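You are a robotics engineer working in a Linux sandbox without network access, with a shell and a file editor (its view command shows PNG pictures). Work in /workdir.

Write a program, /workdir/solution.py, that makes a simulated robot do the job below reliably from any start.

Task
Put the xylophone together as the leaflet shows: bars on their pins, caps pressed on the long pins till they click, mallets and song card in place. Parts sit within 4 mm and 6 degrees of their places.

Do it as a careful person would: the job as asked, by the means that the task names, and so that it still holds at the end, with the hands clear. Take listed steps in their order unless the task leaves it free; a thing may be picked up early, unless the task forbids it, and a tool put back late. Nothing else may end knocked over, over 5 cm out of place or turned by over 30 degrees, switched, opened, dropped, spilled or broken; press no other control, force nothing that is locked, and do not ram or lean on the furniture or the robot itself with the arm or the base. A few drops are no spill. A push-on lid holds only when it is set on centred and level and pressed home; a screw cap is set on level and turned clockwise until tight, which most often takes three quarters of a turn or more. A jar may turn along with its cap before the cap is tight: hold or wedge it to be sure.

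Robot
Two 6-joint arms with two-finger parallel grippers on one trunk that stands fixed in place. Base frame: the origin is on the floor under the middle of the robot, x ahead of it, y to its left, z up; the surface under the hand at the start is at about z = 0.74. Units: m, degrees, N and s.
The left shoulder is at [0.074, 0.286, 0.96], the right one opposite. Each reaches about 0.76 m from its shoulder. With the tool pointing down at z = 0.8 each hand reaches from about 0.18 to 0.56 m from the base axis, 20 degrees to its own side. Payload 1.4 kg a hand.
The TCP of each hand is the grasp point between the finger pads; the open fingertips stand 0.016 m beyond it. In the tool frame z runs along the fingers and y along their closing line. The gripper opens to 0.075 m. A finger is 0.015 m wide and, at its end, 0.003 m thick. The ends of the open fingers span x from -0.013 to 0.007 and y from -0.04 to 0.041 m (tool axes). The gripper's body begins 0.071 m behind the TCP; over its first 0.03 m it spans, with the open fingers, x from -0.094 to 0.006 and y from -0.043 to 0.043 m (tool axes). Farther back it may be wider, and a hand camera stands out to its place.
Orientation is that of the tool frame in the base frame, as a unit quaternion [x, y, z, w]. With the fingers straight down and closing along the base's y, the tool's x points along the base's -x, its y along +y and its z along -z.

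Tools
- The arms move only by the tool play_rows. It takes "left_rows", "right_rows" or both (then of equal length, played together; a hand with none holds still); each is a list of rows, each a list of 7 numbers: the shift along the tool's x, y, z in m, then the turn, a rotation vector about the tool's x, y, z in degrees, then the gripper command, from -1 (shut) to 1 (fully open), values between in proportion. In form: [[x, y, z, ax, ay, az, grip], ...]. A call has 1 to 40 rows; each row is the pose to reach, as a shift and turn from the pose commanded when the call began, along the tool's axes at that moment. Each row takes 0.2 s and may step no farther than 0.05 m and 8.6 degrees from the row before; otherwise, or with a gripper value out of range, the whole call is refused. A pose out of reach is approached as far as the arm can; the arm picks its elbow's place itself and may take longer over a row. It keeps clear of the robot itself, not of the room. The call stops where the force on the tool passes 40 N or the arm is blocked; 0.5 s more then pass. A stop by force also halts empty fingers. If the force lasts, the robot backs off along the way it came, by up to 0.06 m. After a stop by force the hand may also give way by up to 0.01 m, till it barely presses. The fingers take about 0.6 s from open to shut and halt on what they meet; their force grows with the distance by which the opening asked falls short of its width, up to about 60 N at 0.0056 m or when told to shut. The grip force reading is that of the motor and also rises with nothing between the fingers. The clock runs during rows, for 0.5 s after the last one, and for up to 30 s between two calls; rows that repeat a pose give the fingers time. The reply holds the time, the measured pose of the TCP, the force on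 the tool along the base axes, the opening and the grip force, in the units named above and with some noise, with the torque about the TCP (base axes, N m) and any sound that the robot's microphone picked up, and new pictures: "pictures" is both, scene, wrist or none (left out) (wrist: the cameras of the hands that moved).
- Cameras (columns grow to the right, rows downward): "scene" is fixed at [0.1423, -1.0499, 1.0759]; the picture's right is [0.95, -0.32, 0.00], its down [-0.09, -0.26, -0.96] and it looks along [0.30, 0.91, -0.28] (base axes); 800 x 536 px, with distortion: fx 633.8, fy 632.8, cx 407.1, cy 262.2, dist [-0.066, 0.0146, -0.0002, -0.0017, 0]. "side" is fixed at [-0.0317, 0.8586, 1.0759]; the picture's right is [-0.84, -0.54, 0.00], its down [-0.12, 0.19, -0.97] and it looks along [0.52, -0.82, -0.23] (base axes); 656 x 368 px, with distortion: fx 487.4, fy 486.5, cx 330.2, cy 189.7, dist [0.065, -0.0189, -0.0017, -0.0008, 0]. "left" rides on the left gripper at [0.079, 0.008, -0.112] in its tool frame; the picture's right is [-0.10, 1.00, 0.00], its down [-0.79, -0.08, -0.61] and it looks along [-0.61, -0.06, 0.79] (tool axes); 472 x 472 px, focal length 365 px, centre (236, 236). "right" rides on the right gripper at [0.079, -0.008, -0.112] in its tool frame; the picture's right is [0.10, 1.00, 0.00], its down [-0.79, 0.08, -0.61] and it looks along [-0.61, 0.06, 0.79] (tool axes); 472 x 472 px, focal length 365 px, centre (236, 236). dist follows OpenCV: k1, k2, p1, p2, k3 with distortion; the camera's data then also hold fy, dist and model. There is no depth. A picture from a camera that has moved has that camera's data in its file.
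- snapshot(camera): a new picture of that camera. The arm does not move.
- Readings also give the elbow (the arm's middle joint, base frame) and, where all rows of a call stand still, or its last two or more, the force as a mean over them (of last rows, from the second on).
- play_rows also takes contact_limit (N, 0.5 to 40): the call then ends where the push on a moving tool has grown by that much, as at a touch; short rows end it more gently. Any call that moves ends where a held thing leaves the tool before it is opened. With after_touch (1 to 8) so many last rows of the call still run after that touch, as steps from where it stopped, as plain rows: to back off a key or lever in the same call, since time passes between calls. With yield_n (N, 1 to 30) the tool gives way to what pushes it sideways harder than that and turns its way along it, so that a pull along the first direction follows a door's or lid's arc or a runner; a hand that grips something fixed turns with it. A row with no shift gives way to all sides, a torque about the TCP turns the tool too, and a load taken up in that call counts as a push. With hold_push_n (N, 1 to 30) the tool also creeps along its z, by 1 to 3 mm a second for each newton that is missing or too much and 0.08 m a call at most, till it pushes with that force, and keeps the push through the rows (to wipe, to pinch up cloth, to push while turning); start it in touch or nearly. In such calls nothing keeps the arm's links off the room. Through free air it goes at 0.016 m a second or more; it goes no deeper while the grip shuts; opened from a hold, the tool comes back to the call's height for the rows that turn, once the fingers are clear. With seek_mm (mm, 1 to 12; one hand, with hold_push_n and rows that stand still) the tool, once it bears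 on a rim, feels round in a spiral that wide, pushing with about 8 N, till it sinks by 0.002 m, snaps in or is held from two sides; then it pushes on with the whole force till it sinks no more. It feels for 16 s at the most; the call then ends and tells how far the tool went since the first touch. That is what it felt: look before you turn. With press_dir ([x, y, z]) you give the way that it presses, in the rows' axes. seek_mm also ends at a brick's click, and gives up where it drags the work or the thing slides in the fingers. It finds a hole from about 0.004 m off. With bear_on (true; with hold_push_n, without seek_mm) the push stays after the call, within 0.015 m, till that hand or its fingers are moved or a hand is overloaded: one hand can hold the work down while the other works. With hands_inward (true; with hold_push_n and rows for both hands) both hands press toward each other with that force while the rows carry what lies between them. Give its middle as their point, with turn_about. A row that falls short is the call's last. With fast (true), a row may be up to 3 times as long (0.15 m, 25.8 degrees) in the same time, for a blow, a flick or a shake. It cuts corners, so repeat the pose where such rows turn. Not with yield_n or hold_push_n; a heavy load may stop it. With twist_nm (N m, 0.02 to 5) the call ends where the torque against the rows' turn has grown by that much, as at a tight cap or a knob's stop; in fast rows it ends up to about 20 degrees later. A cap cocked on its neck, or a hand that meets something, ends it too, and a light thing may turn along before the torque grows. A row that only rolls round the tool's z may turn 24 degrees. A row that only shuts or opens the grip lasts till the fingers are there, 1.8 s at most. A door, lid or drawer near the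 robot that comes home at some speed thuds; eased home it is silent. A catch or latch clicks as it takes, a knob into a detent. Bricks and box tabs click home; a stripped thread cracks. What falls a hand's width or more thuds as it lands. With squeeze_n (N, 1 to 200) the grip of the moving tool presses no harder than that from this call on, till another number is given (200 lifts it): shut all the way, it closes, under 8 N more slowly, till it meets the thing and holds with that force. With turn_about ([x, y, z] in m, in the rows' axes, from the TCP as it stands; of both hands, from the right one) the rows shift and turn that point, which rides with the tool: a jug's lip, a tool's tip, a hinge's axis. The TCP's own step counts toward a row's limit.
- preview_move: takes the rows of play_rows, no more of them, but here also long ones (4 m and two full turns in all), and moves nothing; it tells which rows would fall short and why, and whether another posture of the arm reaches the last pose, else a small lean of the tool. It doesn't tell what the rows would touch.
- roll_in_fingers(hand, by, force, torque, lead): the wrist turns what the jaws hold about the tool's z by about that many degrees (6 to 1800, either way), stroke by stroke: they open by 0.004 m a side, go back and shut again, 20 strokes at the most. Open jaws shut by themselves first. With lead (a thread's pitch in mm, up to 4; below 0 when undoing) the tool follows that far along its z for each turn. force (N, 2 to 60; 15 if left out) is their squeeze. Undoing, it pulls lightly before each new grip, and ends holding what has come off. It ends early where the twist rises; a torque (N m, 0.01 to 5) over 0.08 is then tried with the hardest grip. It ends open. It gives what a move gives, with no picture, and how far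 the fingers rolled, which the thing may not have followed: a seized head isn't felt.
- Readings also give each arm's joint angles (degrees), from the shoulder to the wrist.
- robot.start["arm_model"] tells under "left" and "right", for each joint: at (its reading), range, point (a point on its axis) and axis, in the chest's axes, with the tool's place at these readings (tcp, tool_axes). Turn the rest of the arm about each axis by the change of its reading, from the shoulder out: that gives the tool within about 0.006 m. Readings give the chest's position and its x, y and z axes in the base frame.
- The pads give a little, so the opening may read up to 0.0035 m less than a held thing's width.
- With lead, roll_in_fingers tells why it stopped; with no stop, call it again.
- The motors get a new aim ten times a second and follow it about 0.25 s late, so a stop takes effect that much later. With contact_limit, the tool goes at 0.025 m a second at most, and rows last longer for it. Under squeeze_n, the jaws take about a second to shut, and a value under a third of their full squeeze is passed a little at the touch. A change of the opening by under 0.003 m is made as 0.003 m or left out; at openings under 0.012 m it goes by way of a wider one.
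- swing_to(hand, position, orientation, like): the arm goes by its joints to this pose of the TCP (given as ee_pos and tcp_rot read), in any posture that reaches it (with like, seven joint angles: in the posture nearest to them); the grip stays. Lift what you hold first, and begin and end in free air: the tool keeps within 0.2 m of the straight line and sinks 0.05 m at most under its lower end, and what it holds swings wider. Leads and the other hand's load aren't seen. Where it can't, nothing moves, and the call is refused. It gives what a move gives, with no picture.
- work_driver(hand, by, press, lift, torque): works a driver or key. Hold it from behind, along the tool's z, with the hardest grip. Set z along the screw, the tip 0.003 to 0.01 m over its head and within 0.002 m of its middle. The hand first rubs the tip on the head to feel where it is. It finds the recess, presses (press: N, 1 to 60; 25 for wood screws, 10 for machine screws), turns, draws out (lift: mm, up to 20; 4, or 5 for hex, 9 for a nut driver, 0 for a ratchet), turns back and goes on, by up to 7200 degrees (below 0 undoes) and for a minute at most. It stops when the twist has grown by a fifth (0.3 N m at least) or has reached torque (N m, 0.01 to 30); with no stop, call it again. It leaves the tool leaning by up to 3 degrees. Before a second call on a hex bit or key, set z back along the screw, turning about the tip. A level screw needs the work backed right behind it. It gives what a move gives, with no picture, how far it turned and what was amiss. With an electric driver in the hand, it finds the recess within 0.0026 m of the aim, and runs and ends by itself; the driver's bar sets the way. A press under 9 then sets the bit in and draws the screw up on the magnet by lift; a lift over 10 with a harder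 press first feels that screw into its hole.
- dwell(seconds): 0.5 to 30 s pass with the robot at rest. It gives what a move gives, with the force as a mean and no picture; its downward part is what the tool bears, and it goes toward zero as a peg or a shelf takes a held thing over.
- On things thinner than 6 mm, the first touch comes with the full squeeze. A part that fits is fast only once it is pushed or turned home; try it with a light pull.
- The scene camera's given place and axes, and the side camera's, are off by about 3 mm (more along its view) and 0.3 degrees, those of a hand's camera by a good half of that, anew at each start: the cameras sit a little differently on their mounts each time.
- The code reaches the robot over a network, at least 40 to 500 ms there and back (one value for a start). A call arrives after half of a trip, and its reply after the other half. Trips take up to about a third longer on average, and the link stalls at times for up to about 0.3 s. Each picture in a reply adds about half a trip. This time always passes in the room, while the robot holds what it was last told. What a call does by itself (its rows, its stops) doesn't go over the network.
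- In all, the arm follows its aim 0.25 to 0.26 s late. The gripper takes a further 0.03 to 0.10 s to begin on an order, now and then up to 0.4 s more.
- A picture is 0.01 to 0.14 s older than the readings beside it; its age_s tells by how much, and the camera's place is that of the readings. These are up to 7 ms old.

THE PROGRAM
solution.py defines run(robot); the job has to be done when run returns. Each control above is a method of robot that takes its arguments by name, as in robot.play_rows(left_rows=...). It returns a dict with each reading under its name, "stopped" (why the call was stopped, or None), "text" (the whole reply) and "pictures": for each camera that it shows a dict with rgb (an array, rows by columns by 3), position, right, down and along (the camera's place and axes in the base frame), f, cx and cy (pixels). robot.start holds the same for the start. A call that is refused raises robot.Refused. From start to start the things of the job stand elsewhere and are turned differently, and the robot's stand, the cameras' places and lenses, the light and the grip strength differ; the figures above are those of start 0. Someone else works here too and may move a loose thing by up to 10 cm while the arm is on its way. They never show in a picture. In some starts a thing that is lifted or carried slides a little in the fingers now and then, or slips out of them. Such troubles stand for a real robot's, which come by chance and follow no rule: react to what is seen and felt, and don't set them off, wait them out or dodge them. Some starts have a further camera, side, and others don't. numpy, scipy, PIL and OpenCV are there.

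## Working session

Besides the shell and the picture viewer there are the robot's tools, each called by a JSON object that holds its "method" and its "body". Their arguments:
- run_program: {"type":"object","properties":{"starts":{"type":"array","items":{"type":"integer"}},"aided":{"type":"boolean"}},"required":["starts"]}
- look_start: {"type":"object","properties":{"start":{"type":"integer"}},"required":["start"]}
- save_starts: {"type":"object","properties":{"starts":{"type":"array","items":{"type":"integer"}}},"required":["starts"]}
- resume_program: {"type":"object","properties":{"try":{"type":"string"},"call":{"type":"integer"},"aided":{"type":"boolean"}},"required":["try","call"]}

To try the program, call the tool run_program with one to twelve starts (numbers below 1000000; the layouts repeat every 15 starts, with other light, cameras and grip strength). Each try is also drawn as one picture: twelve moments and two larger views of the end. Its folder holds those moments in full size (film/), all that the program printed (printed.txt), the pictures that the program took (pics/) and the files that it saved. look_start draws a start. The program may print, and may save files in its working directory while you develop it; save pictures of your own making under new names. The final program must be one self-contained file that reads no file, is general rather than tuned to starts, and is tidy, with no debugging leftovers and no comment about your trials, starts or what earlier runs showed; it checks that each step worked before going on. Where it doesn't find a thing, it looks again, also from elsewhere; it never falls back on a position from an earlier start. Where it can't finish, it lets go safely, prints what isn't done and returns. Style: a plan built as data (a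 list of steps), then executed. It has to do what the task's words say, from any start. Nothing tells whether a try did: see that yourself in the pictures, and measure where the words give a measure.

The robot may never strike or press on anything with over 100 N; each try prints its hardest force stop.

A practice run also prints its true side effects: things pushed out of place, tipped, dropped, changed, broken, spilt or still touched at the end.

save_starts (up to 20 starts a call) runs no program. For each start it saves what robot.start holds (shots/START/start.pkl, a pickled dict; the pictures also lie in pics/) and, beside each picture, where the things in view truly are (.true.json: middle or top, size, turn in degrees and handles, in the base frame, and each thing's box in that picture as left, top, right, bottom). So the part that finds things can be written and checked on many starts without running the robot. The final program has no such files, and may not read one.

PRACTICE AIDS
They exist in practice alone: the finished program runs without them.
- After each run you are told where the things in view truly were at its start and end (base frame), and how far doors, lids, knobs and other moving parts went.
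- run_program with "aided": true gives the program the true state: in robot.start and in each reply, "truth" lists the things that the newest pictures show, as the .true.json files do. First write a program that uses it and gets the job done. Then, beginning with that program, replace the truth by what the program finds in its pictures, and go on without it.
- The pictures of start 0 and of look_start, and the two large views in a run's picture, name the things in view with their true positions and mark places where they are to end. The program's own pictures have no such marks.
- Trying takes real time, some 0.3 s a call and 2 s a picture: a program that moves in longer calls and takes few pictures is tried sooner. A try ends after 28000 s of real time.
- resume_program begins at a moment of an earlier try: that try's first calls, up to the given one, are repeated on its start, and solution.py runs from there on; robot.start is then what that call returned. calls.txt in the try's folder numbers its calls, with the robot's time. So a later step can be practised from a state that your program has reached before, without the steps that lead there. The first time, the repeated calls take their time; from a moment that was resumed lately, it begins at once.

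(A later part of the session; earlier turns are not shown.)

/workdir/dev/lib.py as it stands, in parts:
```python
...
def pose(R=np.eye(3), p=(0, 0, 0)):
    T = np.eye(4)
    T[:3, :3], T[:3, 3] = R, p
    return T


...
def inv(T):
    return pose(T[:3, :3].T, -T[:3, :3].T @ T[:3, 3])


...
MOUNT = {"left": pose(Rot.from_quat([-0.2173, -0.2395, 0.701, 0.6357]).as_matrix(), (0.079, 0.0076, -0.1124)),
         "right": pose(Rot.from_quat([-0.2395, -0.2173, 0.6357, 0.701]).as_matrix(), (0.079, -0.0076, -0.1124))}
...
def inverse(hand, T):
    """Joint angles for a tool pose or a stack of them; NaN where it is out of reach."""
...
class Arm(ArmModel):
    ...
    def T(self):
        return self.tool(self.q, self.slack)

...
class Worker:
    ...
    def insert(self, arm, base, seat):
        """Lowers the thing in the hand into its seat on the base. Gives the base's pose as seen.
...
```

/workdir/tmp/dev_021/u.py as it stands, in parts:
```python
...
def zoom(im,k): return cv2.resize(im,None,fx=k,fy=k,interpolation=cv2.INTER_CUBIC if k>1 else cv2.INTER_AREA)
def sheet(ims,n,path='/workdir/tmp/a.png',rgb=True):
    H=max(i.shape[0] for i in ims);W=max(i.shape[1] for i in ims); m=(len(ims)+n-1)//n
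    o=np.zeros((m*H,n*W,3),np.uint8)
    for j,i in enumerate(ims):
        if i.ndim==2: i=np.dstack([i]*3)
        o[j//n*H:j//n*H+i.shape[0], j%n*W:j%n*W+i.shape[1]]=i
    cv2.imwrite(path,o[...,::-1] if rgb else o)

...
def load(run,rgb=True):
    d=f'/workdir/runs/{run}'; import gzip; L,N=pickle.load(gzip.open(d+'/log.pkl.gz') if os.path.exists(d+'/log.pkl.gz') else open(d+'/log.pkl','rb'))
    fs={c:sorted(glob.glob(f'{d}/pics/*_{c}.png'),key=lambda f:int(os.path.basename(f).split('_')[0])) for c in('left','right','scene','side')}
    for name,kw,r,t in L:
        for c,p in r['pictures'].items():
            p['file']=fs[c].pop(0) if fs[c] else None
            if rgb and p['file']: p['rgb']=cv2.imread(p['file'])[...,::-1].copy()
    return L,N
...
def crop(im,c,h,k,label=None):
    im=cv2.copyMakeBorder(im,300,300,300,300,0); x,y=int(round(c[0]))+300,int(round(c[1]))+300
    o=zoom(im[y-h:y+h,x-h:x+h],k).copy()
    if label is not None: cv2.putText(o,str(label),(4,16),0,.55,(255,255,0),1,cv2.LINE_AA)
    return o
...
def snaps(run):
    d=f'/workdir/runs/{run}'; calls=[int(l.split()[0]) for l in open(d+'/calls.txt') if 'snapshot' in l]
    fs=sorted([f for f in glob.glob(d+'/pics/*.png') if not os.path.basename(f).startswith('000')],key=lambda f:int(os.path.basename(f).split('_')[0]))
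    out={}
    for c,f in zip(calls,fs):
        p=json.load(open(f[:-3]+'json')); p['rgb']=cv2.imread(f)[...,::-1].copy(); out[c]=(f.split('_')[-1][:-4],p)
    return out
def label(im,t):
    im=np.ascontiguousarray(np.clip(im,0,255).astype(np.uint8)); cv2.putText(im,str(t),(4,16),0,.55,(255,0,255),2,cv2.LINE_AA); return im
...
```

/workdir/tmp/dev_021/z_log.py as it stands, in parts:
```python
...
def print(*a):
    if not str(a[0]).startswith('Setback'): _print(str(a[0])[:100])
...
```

View /workdir/runs/022_start108/film.png

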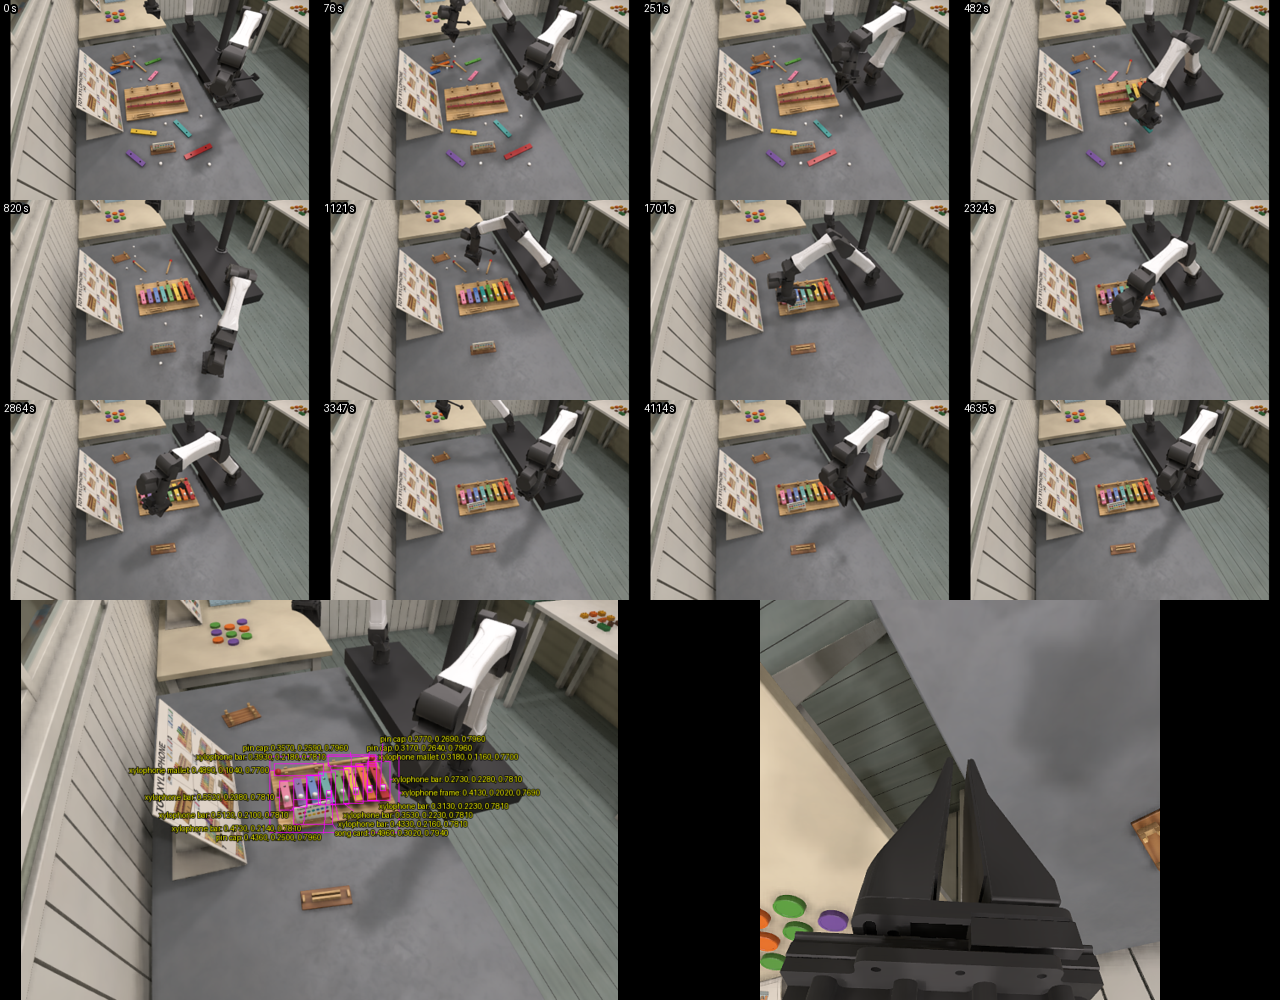

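View /workdir/runs/022_start114/film.png

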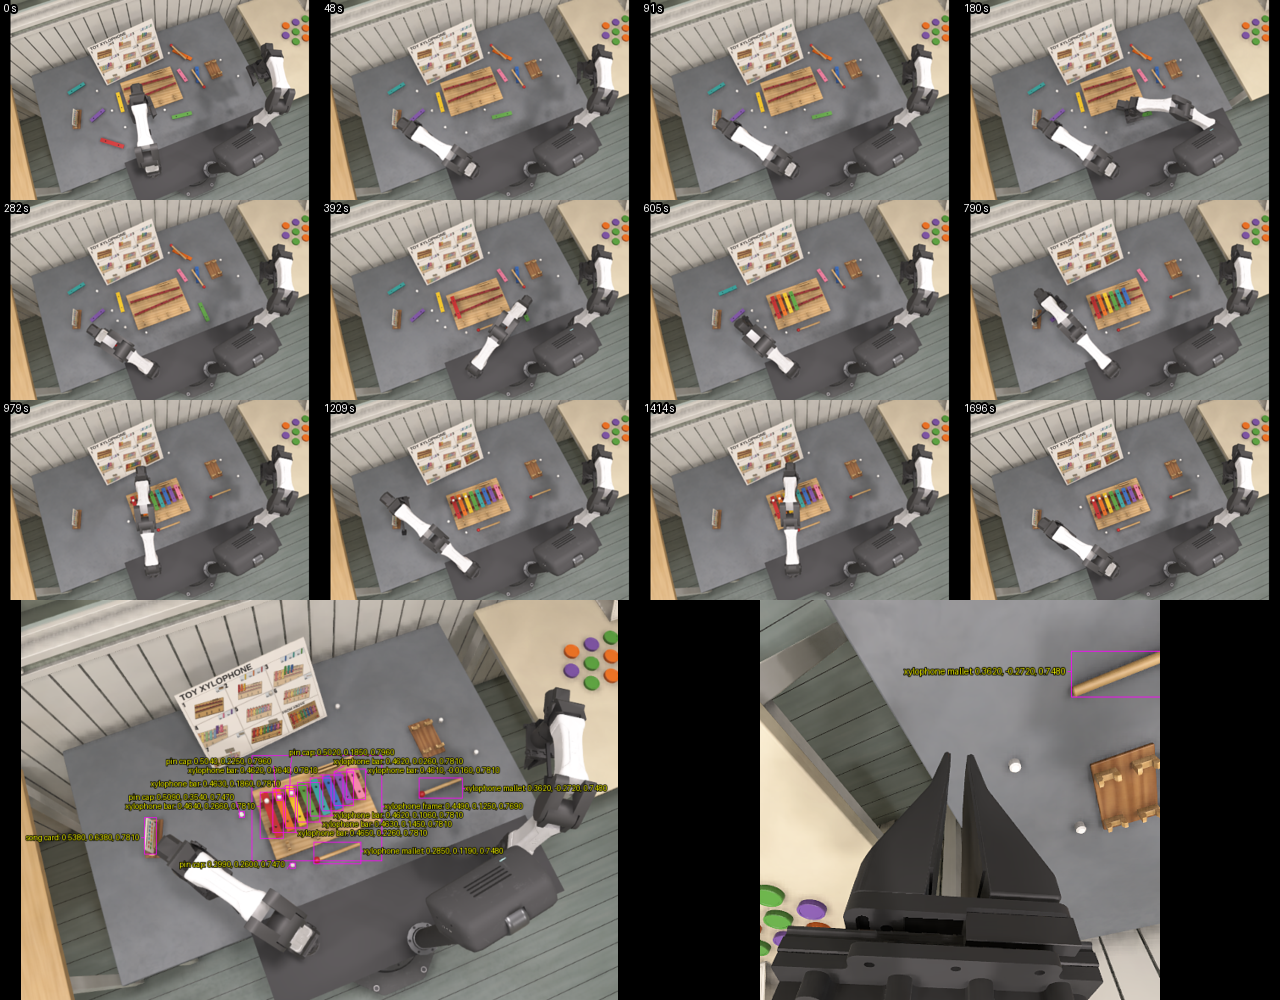

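```bash
cd /workdir; ls runs/022_start114 | head -20; ls runs/022_start114/pics | wc -l; ls runs/022_start114/pics | tail -5; head -c 1500 runs/022_start114/calls.txt; grep -n -i "stop\|limit" runs/022_start114/calls.txt | head; cat tmp/x4.py; sed -n 1,152p dev/u.py
```

```text
calls.txt
film
film.png
pics
printed.txt
solution.py
574
995_right.png
997_right.json
997_right.png
999_right.json
999_right.png
1 1.0 s swing_to
2 2.3 s swing_to
3 3.1 s swing_to
4 5.9 s play_rows
5 5.9 s snapshot
6 7.9 s play_rows
7 8.0 s snapshot
8 11.4 s play_rows
9 11.5 s snapshot
10 13.7 s play_rows
11 13.8 s snapshot
12 17.4 s play_rows
13 17.4 s snapshot
14 20.0 s play_rows
15 20.1 s snapshot
16 22.1 s play_rows
17 22.2 s snapshot
18 24.2 s play_rows
19 24.2 s snapshot
20 26.1 s play_rows
21 26.1 s snapshot
22 29.5 s play_rows
23 29.6 s snapshot
24 32.2 s play_rows
25 32.3 s snapshot
26 37.3 s play_rows
27 38.5 s play_rows
28 38.6 s snapshot
29 42.3 s play_rows
30 42.4 s snapshot
31 46.8 s play_rows
32 47.6 s swing_to
33 50.1 s play_rows
34 50.2 s snapshot
35 52.2 s play_rows
36 52.3 s snapshot
37 55.7 s play_rows
38 55.8 s snapshot
39 58.0 s play_rows
40 58.0 s snapshot
41 61.6 s play_rows
42 61.7 s snapshot
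43 64.3 s play_rows
44 64.4 s snapshot
45 66.4 s play_rows
46 66.5 s snapshot
47 68.5 s play_rows
48 68.6 s snapshot
49 70.4 s play_rows
50 70.4 s snapshot
51 73.9 s play_rows
52 73.9 s snapshot
53 76.5 s play_rows
54 76.6 s snapshot
55 81.6 s play_rows
56 82.8 s play_rows
57 82.9 s snapshot
58 86.5 s play_rows
59 86.5 s snapshot
60 91.1 s play_rows
61 99.6 s swing_to
62 104.6 s play_rows
63 106.8 s play_rows
64 106.9 s snapshot
65 110.1 s play_rows
66 110.2 s snapshot
67 113.9 s play_rows
68 114.0 s snapshot
69 118.0 s play_rows
70 118.0 s snapshot
71 121.3 s play_rows
72 121.3 s snapshot
73 124.0 s play_rows
74 124.0 s snapshot
75 129.2 s play_rows
76 130.0 s swing_to
77 135.0 s play_rowimport sys; sys.path.insert(0,'/workdir/dev')
from u import *; import lib; from lib import *
L,N=load(sys.argv[1],False); idx=[i for i,l in enumerate(L) if l[0]=='snapshot']
fs_=sorted(glob.glob(f'/workdir/runs/{sys.argv[1]}/pics/*.png'),key=lambda f:int(os.path.basename(f).split('_')[0]))[-len(idx):]
S=dict(zip(idx,fs_))
sheet([label(cv2.imread(S[int(k)])[:330,40:432,::-1],k) for k in sys.argv[2:]],4)
import sys; sys.path.insert(0,'/workdir/dev')
import pickle, json, glob, cv2, numpy as np
np.set_printoptions(precision=4,suppress=True,linewidth=170)
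def start(s): return pickle.load(open(f'/workdir/shots/{s}/start.pkl','rb'))
def truth(s):
    T={}
    for f in glob.glob(f'/workdir/shots/{s}/pics/*.true.json'):
        for t in json.load(open(f))['things']: T[(t['name'],tuple(t['centre']))]=t
    return list(T.values())
def zoom(im,k): return cv2.resize(im,None,fx=k,fy=k,interpolation=cv2.INTER_CUBIC if k>1 else cv2.INTER_AREA)
def sheet(ims,n,path='/workdir/tmp/a.png',rgb=True):
    H=max(i.shape[0] for i in ims);W=max(i.shape[1] for i in ims); m=(len(ims)+n-1)//n
    o=np.zeros((m*H,n*W,3),np.uint8)
    for j,i in enumerate(ims):
        if i.ndim==2: i=np.dstack([i]*3)
        o[j//n*H:j//n*H+i.shape[0], j%n*W:j%n*W+i.shape[1]]=i
    cv2.imwrite(path,o[...,::-1] if rgb else o)

import os
def load(run,rgb=True):
    d=f'/workdir/runs/{run}'; import gzip; L,N=pickle.load(gzip.open(d+'/log.pkl.gz') if os.path.exists(d+'/log.pkl.gz') else open(d+'/log.pkl','rb'))
    fs={c:sorted(glob.glob(f'{d}/pics/*_{c}.png'),key=lambda f:int(os.path.basename(f).split('_')[0])) for c in('left','right','scene','side')}
    for name,kw,r,t in L:
        for c,p in r['pictures'].items():
            p['file']=fs[c].pop(0) if fs[c] else None
            if rgb and p['file']: p['rgb']=cv2.imread(p['file'])[...,::-1].copy()
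    return L,N
RUN=lambda s: f'{5 if s<12 else 6:03d}_start{s}'
def survey(s,run=None):
    import lib
    L,N=load(run or RUN(s)); arms={h:lib.ArmModel(h) for h in lib.SIDE}; looks=[]; prev={}
    for n,k,r,t in L:
        for h,a in arms.items():
            q=np.delete(r[h+'_joint angles'],2)
            a.slack=np.clip(a.slack+(q-prev.get(h,q))/.5,-1,1); prev[h]=q
            if n!='start' and h in r['pictures']: looks.append(lib.Look(a,r['pictures'][h],r[h+'_opening']))
    return arms,looks
def topdraw(sc,looks,k=2,extra=()):
    import lib
    tot=np.zeros(lib.GRID_SHAPE+(3,)); W=np.full(lib.GRID_SHAPE,1e-3)
    for l in looks:
        r,rgb,w=lib.from_above(l,.008); w=w**3/1e3; tot[r]+=rgb*w[...,None]; W[r]+=w
    o=zoom(np.clip(tot/W[...,None],0,255).astype(np.uint8),k)
    for t in sc.known():
        for b in t.boxes[:1 if t.name=='leaflet' else 99]:
            p=((lib.apply(t.T,b.corners)[:,:2]-lib.GRID_ORIGIN)/lib.CELL+.5)*k-.5
            cv2.polylines(o,[cv2.convexHull(np.round(p*16).astype(np.int32))],True,(0,0,0) if t.kind!='cap' else (255,0,0),1,cv2.LINE_AA,4)
    return np.ascontiguousarray(o.transpose(1,0,2)[::-1,::-1])
def tru(s):
    import lib
    T={}; 
    for t in truth(s):
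        c=t['centre']; n=t['name']
        if 'bar' in n: T[lib.COLOURS[round((.15-t['size'][1])/.007)]+' bar']=lib.flat(c[0],c[1],t['yaw']+90)
        elif 'frame' in n: T['frame']=lib.flat(c[0],c[1],t['yaw'])
        else: T.setdefault(n,[]).append(t)
    return T
def show(fits,k=1,im=None):
    import lib
    look=fits[0].look; o=zoom(np.clip(look.rgb,0,255).astype(np.uint8),k) if im is None else im
    for f in fits:
        P,tg,n,e,miss,sw=f.debug; uv=look.pixels(lib.apply(f.in_camera,P))
        for p,t,m,ee in zip(uv,tg,miss,e):
            c=lambda p:tuple(np.round(((p+.5)*k-.5)*16).astype(int).tolist())
            cv2.circle(o,c(t),14,(0,255,0) if abs(m)<1.3 else (255,0,255),-1,cv2.LINE_AA,4)
            cv2.circle(o,c(p),8,(0,0,255),-1,cv2.LINE_AA,4)
    return o
class Dummy:
    def __init__(s,st=0): s.start=start(st)
def world(s):
    import lib
    E,P,G=pickle.load(open(f'/workdir/tmp/sc{s}.pkl','rb')); sc=lib.Scene(); rb=Dummy(s); arms=[lib.Arm(rb,h) for h in lib.SIDE]
    for a in arms: a.errors,a.balance=E[a.hand]
    for t in sc.things: t.T=P[t.name]; t.lost=t.T is None
    return sc,arms
def pics(run):
    L,N=load(run); return {i:(c,p) for i,(n,k,r,t) in enumerate(L) for c,p in r['pictures'].items() if n!='start'},L,N
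def crop(im,c,h,k,label=None):
    im=cv2.copyMakeBorder(im,300,300,300,300,0); x,y=int(round(c[0]))+300,int(round(c[1]))+300
    o=zoom(im[y-h:y+h,x-h:x+h],k).copy()
    if label is not None: cv2.putText(o,str(label),(4,16),0,.55,(255,255,0),1,cv2.LINE_AA)
    return o
def restore(run,call=None):
    import lib
    fs=sorted(glob.glob(f'/workdir/runs/{run}/state_*.pkl'),key=lambda f:int(f.split('_')[-1][:-4]))
    f=[f for f in fs if call is None or int(f.split('_')[-1][:-4])<=call][-1]
    w=lib.Worker(Dummy(0)); lib.load_state(w,pickle.load(open(f,'rb'))); return w
def looks_of(run,w):
    import lib
    L,N=load(run); out={}
    for i,(n,k,r,t) in enumerate(L):
        for a in w.arms:
            if a.hand+'_ee_pos' in r: a.read(r)
            if n!='start' and a.hand in r['pictures']: out[i]=lib.Look(a,r['pictures'][a.hand],a.opening)
    return out,L,N
def line(o,look,Z,pts,k,col=(0,255,255),closed=False,off=(0,0)):
    import lib
    uv=(look.pixels(lib.apply(Z,pts))-off+.5)*k-.5
    cv2.polylines(o,[np.round(uv*16).astype(np.int32)],closed,col,1,cv2.LINE_AA,4)
def snaps(run):
    d=f'/workdir/runs/{run}'; calls=[int(l.split()[0]) for l in open(d+'/calls.txt') if 'snapshot' in l]
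    fs=sorted([f for f in glob.glob(d+'/pics/*.png') if not os.path.basename(f).startswith('000')],key=lambda f:int(os.path.basename(f).split('_')[0]))
    out={}
    for c,f in zip(calls,fs):
        p=json.load(open(f[:-3]+'json')); p['rgb']=cv2.imread(f)[...,::-1].copy(); out[c]=(f.split('_')[-1][:-4],p)
    return out
def label(im,t):
    im=np.ascontiguousarray(np.clip(im,0,255).astype(np.uint8)); cv2.putText(im,str(t),(4,16),0,.55,(255,0,255),2,cv2.LINE_AA); return im
def overlay(look,thing,T,k,o=None,col=(0,255,255)):
    import lib
    o=zoom(np.clip(look.rgb,0,255).astype(np.uint8),k) if o is None else o
    for ol in thing.outlines+thing.details:
        _,uv,_=lib.project_outline(look,ol,lib.inv(look.camera)@T)
        for p in uv: cv2.circle(o,tuple(np.round(((p+.5)*k-.5)*16).astype(int).tolist()),10,col,-1,cv2.LINE_AA,4)
    return o
def cases(run,w=None):
    """the recorded fit inputs of a run, as (call, look, thing, T, spread, others)"""
    import lib,copy
    w=w or restore(run); looks,L,N=looks_of(run,w); by={t.name:t for t in w.scene.things}; out=[]
    for n in N:
        if n[1]=='fit':
            call,_,name,T,spread,others,cam,q,slack=n
            ks=[k for k in looks if k<=call and np.abs(looks[k].q-q).max()<1e-6]
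            if not ks: continue
            look=looks[ks[-1]]; look.camera=cam; look.slack=slack; look.call=ks[-1]; os=[]
            for o,To in others.items():
                c=copy.copy(by[o]); c.T=To; os.append(c)
            out.append((call,look,by[name],T,spread,os))
    return out
_SC=[]
def allcases(pat='*'):
    return [c for f in sorted(glob.glob(f'/workdir/tmp/cases/{pat}.pkl')) for c in pickle.load(open(f,'rb'))]
def opencase(c):
    import lib,copy
    if not _SC: _SC.append({t.name:t for t in lib.Scene().things})
    a=lib.ArmModel(c['hand']); a.errors,a.balance,a.slack=c['errors'],c['balance'],c['slack']
    look=lib.Look(a,dict(c['pic'],rgb=cv2.imread(c['pic']['file'])[...,::-1].copy()),c['opening']); look.camera=c['camera']; os=[]
    for o,To in c['others'].items():
        t=copy.copy(_SC[0][o]); t.T=To; os.append(t)
    return look,_SC[0][c['name']],os
def plan_view(w,extra=(),k=900):
    """drawing of what the worker believes, x up, y left"""
    import lib
    o=np.full((int(.75*k),int(1.45*k),3),235,np.uint8); px=lambda P:np.round(np.c_[(.8-P[:,1])*k,(.88-P[:,0])*k]).astype(np.int32)
    col=dict(zip(lib.COLOURS,[(220,0,0),(255,140,0),(220,200,0),(0,170,0),(0,170,170),(0,80,255),(140,60,200),(255,120,170)]))
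    for t in w.scene.known():
        for b in t.boxes: cv2.polylines(o,[cv2.convexHull(px(lib.apply(t.T,b.corners)))],True,col.get(t.name.split()[0],(0,0,0)) if not t.lost else (150,150,150),1)
    for t,T in extra:
        for b in t.boxes: cv2.polylines(o,[cv2.convexHull(px(lib.apply(T,b.corners)))],True,(255,0,255),1)
    for p in lib.PAN_AXIS.values():
        for r in(.55,.65): cv2.circle(o,tuple(px(p[None])[0].tolist()),int(r*k),(200,200,200),1)
    return o
```

```bash
cd /workdir; cat runs/022_start114/pics/995_right.json; echo; python3 - <<'EOF'
import sys; sys.path.insert(0,'/workdir/dev')
from u import *
for run in ('022_start114','022_start108'):
    d=f'/workdir/runs/{run}'; calls=[l.split() for l in open(d+'/calls.txt')]
    sn=[int(l[0]) for l in calls if 'snapshot' in l]
    fs=sorted([os.path.basename(f) for f in glob.glob(d+'/pics/*.png')],key=lambda f:int(f.split('_')[0]))
    print(len(sn),len(fs),sn[:5],fs[:9],sn[-3:],fs[-3:])
EOF
```

```text
{"position": [0.4175, -0.4213, 1.0311], "right": [0.4166, 0.9085, -0.0308], "down": [0.4867, -0.1943, 0.8517], "along": [0.7678, -0.37, -0.5231], "f": 364.8, "cx": 236.0, "cy": 236.0, "age_s": 0.029}
283 287 [5, 7, 9, 11, 13] ['000_scene.png', '000_left.png', '000_right.png', '000_side.png', '006_left.png', '008_left.png', '011_left.png', '013_left.png', '016_left.png'] [1037, 1039, 1041] ['1100_left.png', '1102_left.png', '1104_left.png']
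875 879 [5, 7, 9, 11, 13] ['000_scene.png', '000_left.png', '000_right.png', '000_side.png', '006_left.png', '008_left.png', '011_left.png', '013_left.png', '016_left.png'] [2562, 2565, 2567] ['2645_right.png', '2648_right.png', '2650_right.png']
```

```bash
cd /workdir; cat > tmp/x5.py <<'EOF'
"""sheet of the snapshots of a final run between two calls: run first last [cols] [scale]"""
import sys; sys.path.insert(0,'/workdir/dev')
from u import *
run=sys.argv[1]; a,b=int(sys.argv[2]),int(sys.argv[3]); n=int(sys.argv[4]) if len(sys.argv)>4 else 6; k=float(sys.argv[5]) if len(sys.argv)>5 else .6
d=f'/workdir/runs/{run}'; calls=[int(l.split()[0]) for l in open(d+'/calls.txt') if 'snapshot' in l]
fs=sorted([f for f in glob.glob(d+'/pics/*.png') if not os.path.basename(f).startswith('000')],key=lambda f:int(os.path.basename(f).split('_')[0]))
sheet([label(zoom(cv2.imread(f)[:330,40:432,::-1],k),c) for c,f in zip(calls,fs) if a<=c<=b],n)
EOF
awk '$2>900 && $2<1420 && /snapshot/ {printf "%s(%d) ", $1, $2}' runs/022_start114/calls.txt; echo; awk '$2>1000 && $2<1200 && /swing/' runs/022_start114/calls.txt
```

```text
553(914) 560(923) 563(928) 565(930) 567(932) 579(950) 588(963) 594(971) 597(976) 599(978) 601(980) 613(999) 616(1005) 618(1010) 620(1014) 622(1020) 625(1025) 627(1029) 629(1034) 631(1039) 636(1048) 638(1050) 640(1053) 642(1056) 644(1059) 646(1062) 648(1064) 650(1066) 652(1068) 654(1071) 656(1074) 659(1080) 661(1084) 665(1092) 667(1094) 669(1098) 671(1100) 673(1104) 675(1107) 677(1109) 679(1111) 681(1113) 683(1116) 685(1119) 688(1125) 690(1129) 694(1147) 697(1153) 699(1157) 701(1161) 703(1166) 707(1174) 710(1181) 712(1184) 714(1189) 719(1197) 721(1199) 723(1203) 725(1205) 727(1209) 729(1211) 731(1213) 733(1216) 735(1217) 737(1221) 739(1224) 742(1230) 744(1234) 748(1242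) 750(1244) 752(1247) 754(1250) 756(1253) 758(1256) 760(1258) 762(1260) 764(1262) 766(1266) 768(1268) 771(1275) 773(1278) 777(1297) 784(1306) 787(1311) 789(1313) 794(1319) 796(1321) 801(1327) 803(1329) 808(1336) 810(1338) 815(1344) 818(1348) 825(1357) 827(1359) 835(1370) 840(1377) 845(1383) 849(1388) 854(1395) 860(1403) 865(1409) 867(1411) 
634 1045.2 s swing_to
663 1090.0 s swing_to
692 1144.7 s swing_to
717 1194.8 s swing_to
```

```bash
cd /workdir; python3 tmp/x5.py 022_start114 588 714 7 .58; sed -n 598,618p runs/022_start114/calls.txt | tr '\n' ';'
```

```text
598 978.8 s play_rows;599 978.9 s snapshot;600 980.6 s play_rows;601 980.7 s snapshot;602 982.8 s play_rows;603 984.2 s play_rows;604 985.5 s play_rows;605 986.9 s play_rows;606 988.3 s play_rows;607 989.7 s play_rows;608 991.0 s play_rows;609 992.8 s play_rows;610 994.2 s play_rows;611 996.0 s play_rows;612 999.2 s play_rows;613 999.2 s snapshot;614 1001.1 s play_rows;615 1005.5 s play_rows;616 1005.5 s snapshot;617 1010.0 s play_rows;618 1010.0 s snapshot;
```

View /workdir/tmp/a.png

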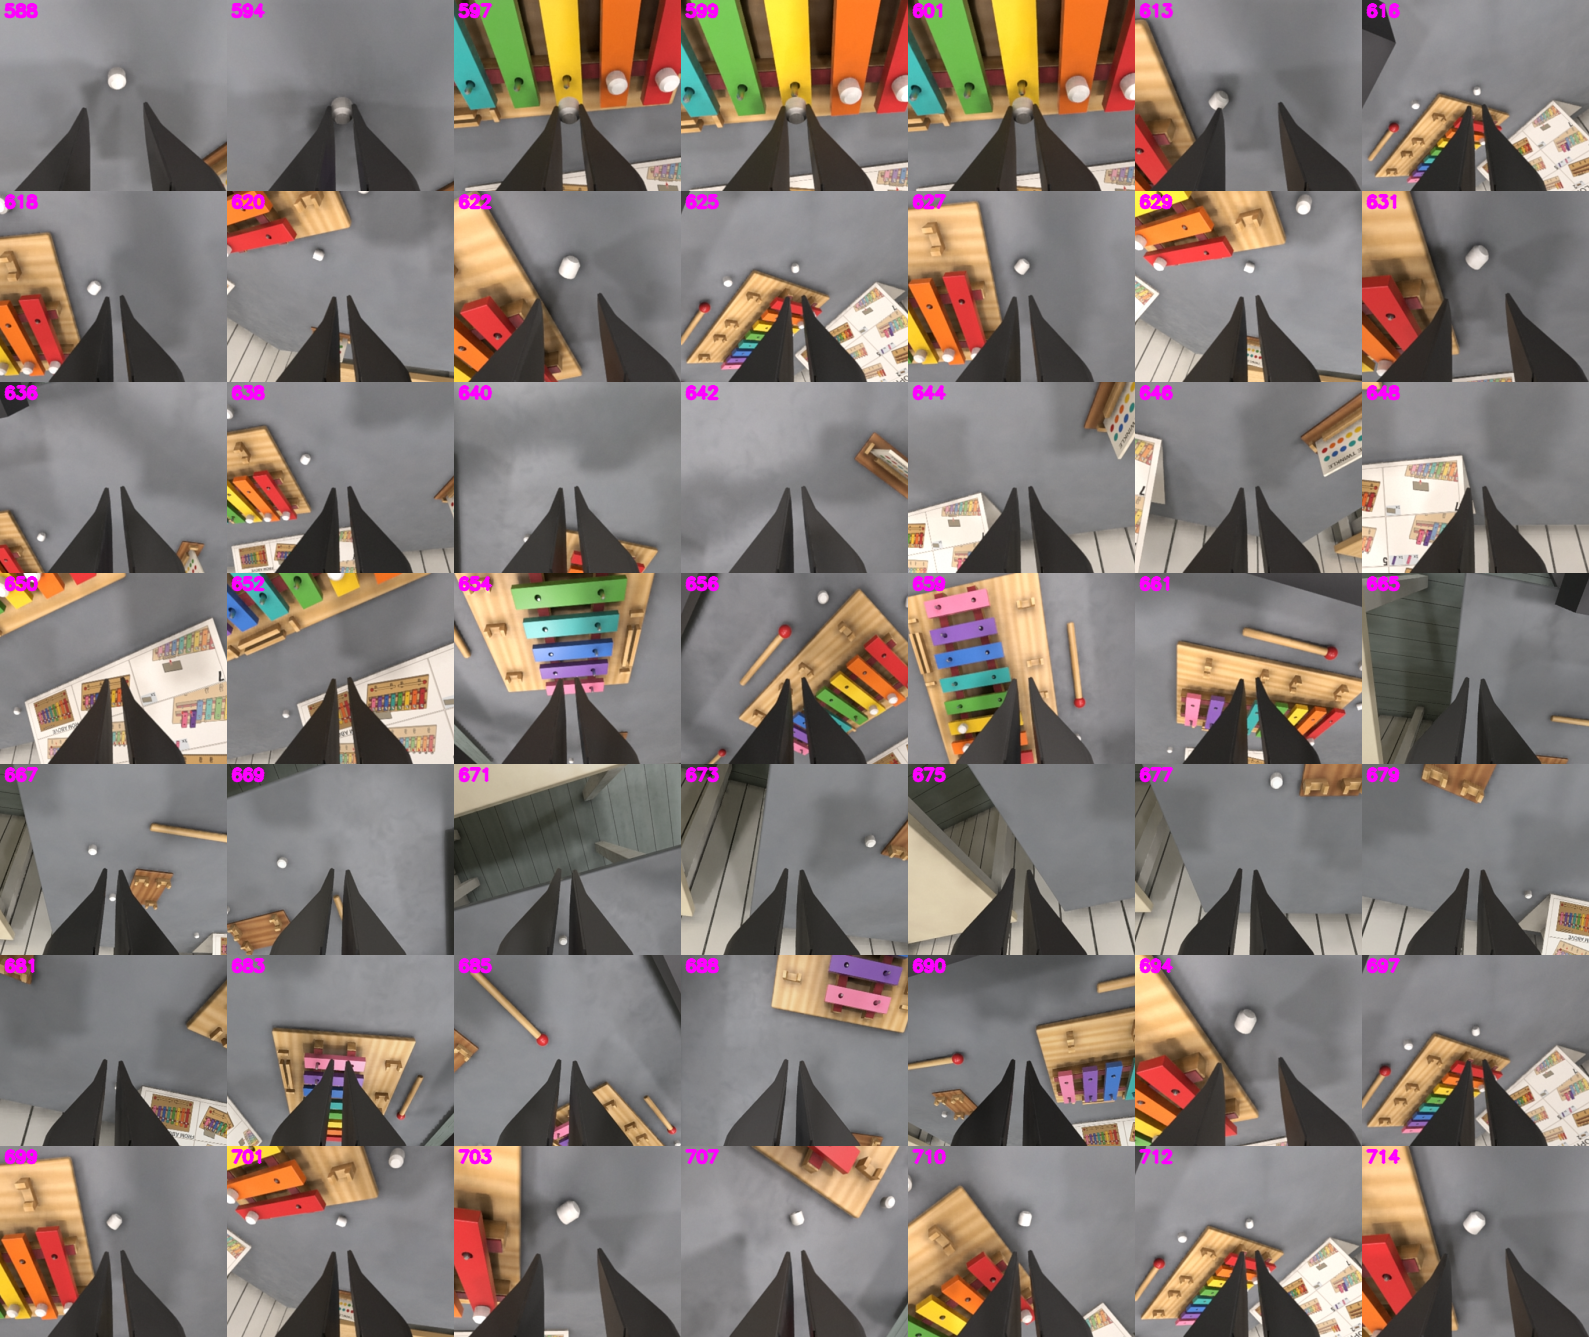

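```bash
cd /workdir; cat > tmp/x6.py <<'EOF'
"""crops round a table point in all snapshots of a final run: run x y [first last] [half] [cols]"""
import sys; sys.path.insert(0,'/workdir/dev')
from u import *
run=sys.argv[1]; P=np.array([float(sys.argv[2]),float(sys.argv[3]),.747]); a,b=int(sys.argv[4]),int(sys.argv[5]); half=float(sys.argv[6]) if len(sys.argv)>6 else .07
d=f'/workdir/runs/{run}'; calls=[int(l.split()[0]) for l in open(d+'/calls.txt') if 'snapshot' in l]
fs=sorted([f for f in glob.glob(d+'/pics/*.png') if not os.path.basename(f).startswith('000')],key=lambda f:int(os.path.basename(f).split('_')[0]))
ims=[]
for c,f in zip(calls,fs):
    if not a<=c<=b: continue
    p=json.load(open(f[:-3]+'json')); X=np.array([p['right'],p['down'],p['along']])@(P-p['position'])
    uv=X[:2]/X[2]*p['f']+236
    if X[2]>.05 and X[2]<.5 and 10<uv[0]<462 and 10<uv[1]<330:
        h=int(half/X[2]*p['f']); h=min(h,280); ims.append(label(cv2.resize(crop(cv2.imread(f)[...,::-1],uv,h,1),(200,200),interpolation=cv2.INTER_CUBIC),c))
print(len(ims)); sheet(ims[:48],int(sys.argv[7]) if len(sys.argv)>7 else 8)
EOF
python3 - <<'EOF'
import json,glob,os,numpy as np
d='/workdir/runs/022_start114'; calls=[int(l.split()[0]) for l in open(d+'/calls.txt') if 'snapshot' in l]
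fs=sorted([f for f in glob.glob(d+'/pics/*.json') if not os.path.basename(f).startswith('000')],key=lambda f:int(os.path.basename(f).split('_')[0]))
S=dict(zip(calls,fs))
for c,uv in ((622,(40+(570-454)/.58,(267-191)/.58)),(714,(40+(1474-1362)/.58,(1222-1146)/.58))):
    p=json.load(open(S[c])); r=np.array([p['right'],p['down'],p['along']]).T@np.r_[(np.array(uv)-236)/p['f'],1]; print(p['position']+r*(.747-p['position'][2])/r[2])
EOF
python3 tmp/x6.py 022_start114 0.42 0.35 0 625 0.08
```

```text
[0.4000242  0.34469813 0.747     ]
[0.39906948 0.34156607 0.747     ]
20
```

View /workdir/tmp/a.png

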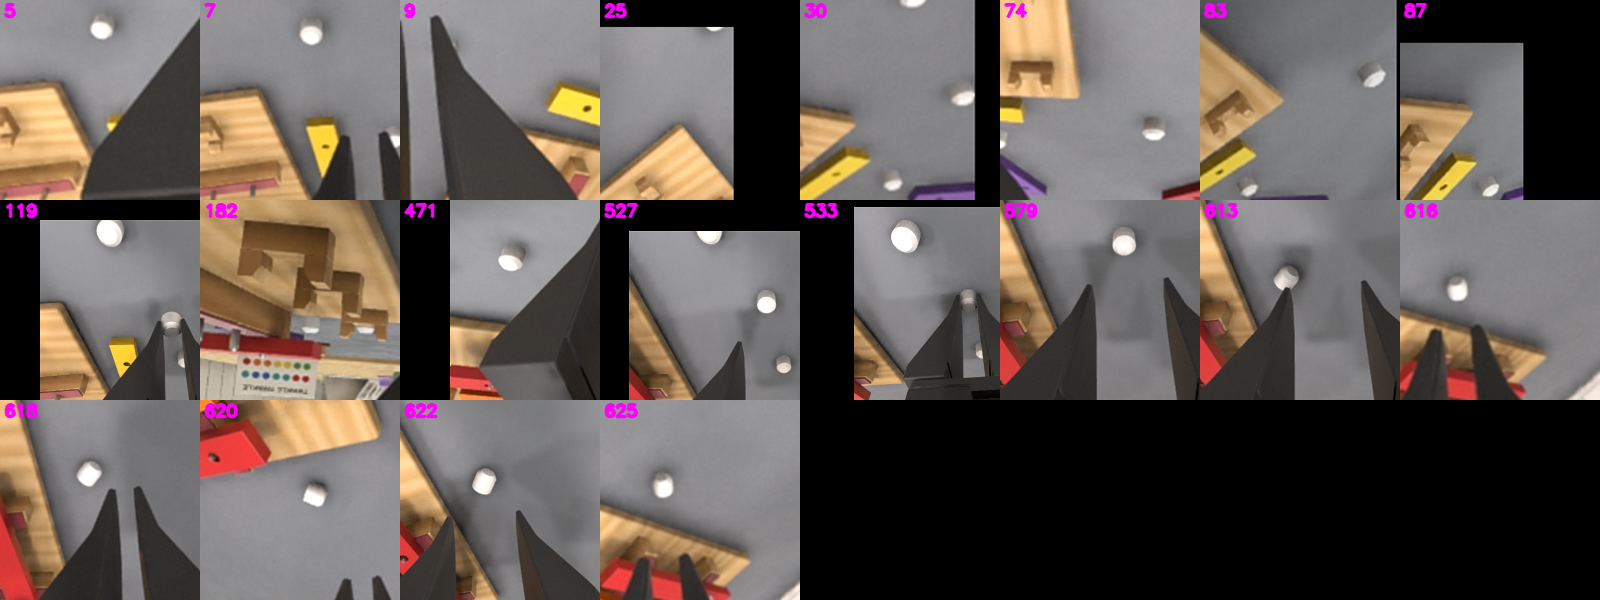

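```bash
cd /workdir; sed -n 566,590p runs/022_start114/calls.txt | tr '\n' ';'; echo; cat runs/022_start114/printed.txt | head -3; ls runs/022_start114/film; python3 - <<'EOF'
import sys; sys.path.insert(0,'/workdir/dev')
from u import *; import lib; from lib import *
S=snaps('022_start114')
for c in (567,579,588,613):
    h,p=S[c]; axes=np.array([p[k] for k in("right","down","along")]).T; T=pose(axes,p['position'])@inv(MOUNT[h]); print(c,T[:3,3],np.degrees(np.arccos(-T[2,2])),inverse(h,T))
sheet([label(zoom(S[c][1]['rgb'],1.6),c) for c in (579,613)],2)
EOF
```

```text
566 932.0 s play_rows;567 932.1 s snapshot;568 934.2 s play_rows;569 935.6 s play_rows;570 936.9 s play_rows;571 938.3 s play_rows;572 939.7 s play_rows;573 941.1 s play_rows;574 942.5 s play_rows;575 944.0 s play_rows;576 945.4 s play_rows;577 947.2 s play_rows;578 950.4 s play_rows;579 950.4 s snapshot;580 952.1 s play_rows;581 954.1 s play_rows;582 955.7 s play_rows;583 957.2 s play_rows;584 958.7 s play_rows;585 960.5 s play_rows;586 961.9 s swing_to;587 963.9 s play_rows;588 963.9 s snapshot;589 965.4 s play_rows;590 967.2 s play_rows;
Setback in 'press a cap on the yellow bar's long pin': the left arm was stopped: stopped in row 4 (left hand): the force on the tool passed its limit at 40 N (the readings are from after the stop); the commanded pose is now the measured one.
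Setback in 'press a cap on the green bar's long pin': the cap 6 is not where it was.
Setback in 'press a cap on the green bar's long pin': the cap 6 is not where it was.
00_0s.png
01_48s.png
02_91s.png
03_180s.png
04_282s.png
05_392s.png
06_605s.png
07_790s.png
08_979s.png
09_1209s.png
10_1414s.png
11_1696s.png
567 [0.5069 0.2238 0.8265] 10.415342725958064 [10.3975 46.3771 73.8155 49.415  90.4648 -5.6219]
579 [0.3763 0.372  0.8083] 8.385526849185062 [-10.8526  24.1989 115.6423  31.8213  90.9108 -11.0897]
588 [0.4271 0.4729 0.8078] 8.361484536741557 [-23.7672  39.5101  90.588   41.6115  91.204   -8.8592]
613 [0.377  0.3703 0.8097] 8.570074831275194 [-10.8796  23.8898 115.677   31.8513  90.3272 -10.8286]
```

View /workdir/tmp/a.png

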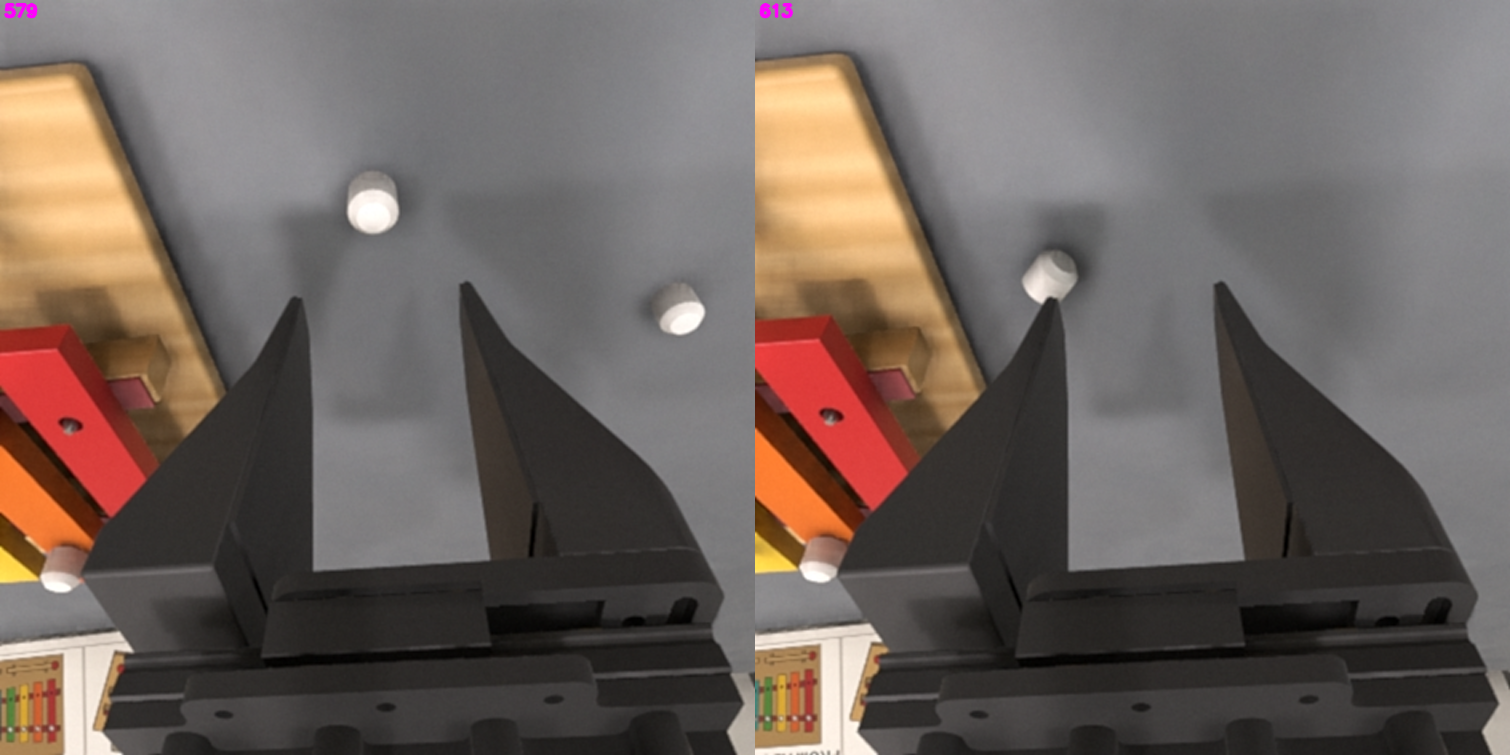

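```bash
cd /workdir; cp solution.py tmp/final_022.py; cat > solution.py <<'EOF'
import numpy as np
def run(robot):
    r = robot.start
    print({k: v for k, v in r.items() if k.startswith('left') or k in ('stopped', 'heard', 'clock')})
    robot.snapshot(camera='left')
EOF
awk '$2>1450 && /snapshot/ {printf "%s(%d) ", $1, $2}' runs/022_start108/calls.txt | cut -c1-1500
```

```text
829(1459) 831(1461) 837(1469) 846(1483) 854(1497) 857(1505) 859(1508) 864(1520) 869(1527) 872(1532) 874(1534) 878(1539) 882(1545) 886(1550) 898(1571) 900(1576) 903(1583) 906(1590) 912(1599) 915(1603) 917(1605) 922(1612) 926(1617) 928(1619) 936(1634) 938(1638) 940(1643) 942(1646) 951(1660) 954(1664) 956(1666) 963(1676) 974(1693) 977(1697) 985(1712) 987(1717) 989(1721) 993(1728) 995(1730) 997(1734) 999(1737) 1001(1741) 1003(1744) 1005(1746) 1007(1748) 1009(1750) 1011(1754) 1013(1757) 1016(1764) 1018(1768) 1022(1776) 1024(1779) 1026(1782) 1028(1785) 1030(1789) 1032(1792) 1034(1794) 1036(1796) 1038(1798) 1040(1802) 1042(1805) 1045(1812) 1047(1816) 1052(1833) 1055(1840) 1057(1845) 1062(1858) 1064(1861) 1066(1864) 1071(1876) 1073(1878) 1075(1882) 1077(1884) 1079(1888) 1081(1891) 1083(1894) 1085(1896) 1087(1898) 1089(1902) 1091(1905) 1094(1911) 1096(1915) 1100(1924) 1102(1926) 1104(1930) 1106(1933) 1108(1937) 1110(1940) 1112(1942) 1114(1944) 1116(1946) 1118(1950) 1120(1953) 1123(1960) 1125(1964) 1130(1978) 1133(1985) 1135(1990) 1140(2003) 1142(2007) 1144(2010) 1149(2021) 1151(2024) 1153(2027) 1155(2030) 1157(2034) 1159(2037) 1161(2039) 1163(2041) 1165(2043) 1167(2047) 1169(2050) 1172(2057) 1174(2061) 1178(2069) 1180(2071) 1182(2075) 1184(2078) 1186(2082) 1188(2085) 1190(2087) 1192(2089) 1194(2091) 1196(2095) 1198(2098) 1201(2105) 1203(2109) 1208(2123) 1211(2130) 1213(2135) 1218(2148) 1220(2152) 1222(2155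) 1227(2166) 1229(2169) 1231(2172) 1233(2175) 1235(2179) 1237(2182) 1239(2184) 1
```

{"method": "resume_program", "body": {"try": "022_start114", "call": 583}}

```text
start 114: the program ran to its end; ended at 957 s after 1 calls; force stops 0; side effects: none; picture: runs/023_start114/film.png
truly, at the start (base frame, m): xylophone frame middle [0.542, 0.135, 0.769], turned -92.0 degrees; xylophone bar middle [0.313, 0.476, 0.745], turned 142.0 degrees; xylophone bar middle [0.71, -0.153, 0.745], turned -51.0 degrees; xylophone bar middle [0.543, 0.347, 0.745], turned -94.0 degrees; xylophone bar middle [0.319, 0.014, 0.745], turned 172.0 degrees; xylophone bar middle [0.737, 0.584, 0.745], turned -166.0 degrees; xylophone bar middle [0.537, -0.189, 0.745], turned 71.0 degrees; xylophone bar middle [0.514, 0.508, 0.745], turned 22.0 degrees; xylophone bar middle [0.568, -0.094, 0.745], turned -79.0 degrees; xylophone mallet middle [0.737, -0.133, 0.757], turned 22.0 degrees; xylophone mallet middle [0.504, -0.18, 0.757], turned -170.0 degrees; song card middle [0.538, 0.638, 0.781], turned -19.0 degrees; pin cap middle [0.378, 0.37, 0.747], turned -82.0 degrees; pin cap middle [0.509, 0.413, 0.747], turned -40.0 degrees; pin cap middle [0.67, 0.462, 0.747], turned 173.0 degrees; pin cap middle [0.299, 0.26, 0.747], turned 114.0 degrees
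truly, at the end (base frame, m): xylophone frame middle [0.449, 0.125, 0.769], turned -90.0 degrees; xylophone bar middle [0.464, 0.266, 0.781], turned 89.0 degrees; xylophone bar middle [0.465, 0.226, 0.781], turned 90.0 degrees; xylophone bar middle [0.463, 0.186, 0.781], turned -91.0 degrees; xylophone bar middle [0.463, 0.146, 0.781], turned 89.0 degrees; xylophone bar middle [0.462, 0.106, 0.781], turned 90.0 degrees; xylophone bar middle [0.462, 0.064, 0.781], turned 90.0 degrees; xylophone bar middle [0.462, 0.026, 0.781], turned 90.0 degrees; xylophone bar middle [0.461, -0.016, 0.781], turned -91.0 degrees; xylophone mallet middle [0.285, 0.119, 0.748], turned 90.0 degrees; xylophone mallet middle [0.362, -0.272, 0.748], turned 91.0 degrees; song card middle [0.538, 0.638, 0.781], turned -19.0 degrees; pin cap middle [0.378, 0.37, 0.747], turned -82.0 degrees; pin cap middle [0.504, 0.225, 0.796], turned -53.0 degrees; pin cap middle [0.433, 0.476, 0.747], turned 173.0 degrees; pin cap middle [0.299, 0.26, 0.747], turned 114.0 degrees
{'stopped': None, 'clock': 957.2, 'left_ee_pos': [0.3756, 0.3703, 0.7581], 'left_tcp_rot': [0.002, 0.997, 0.021, 0.068], 'left_ft_force': [-1.8, -0.4, 2.1], 'left_ft_torque': [0.01, 0.01, 0.0], 'left_opening': 0.0388, 'left_grip_force': 0.1, 'left_joint angles': [-10.7, 31.6, 0.0, 118.6, 21.6, 90.9, -10.9], 'left_elbow': [0.216, 0.329, 1.1849], "left joints allow a turn about the tool's z of": [110.0, -130.0]}
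```

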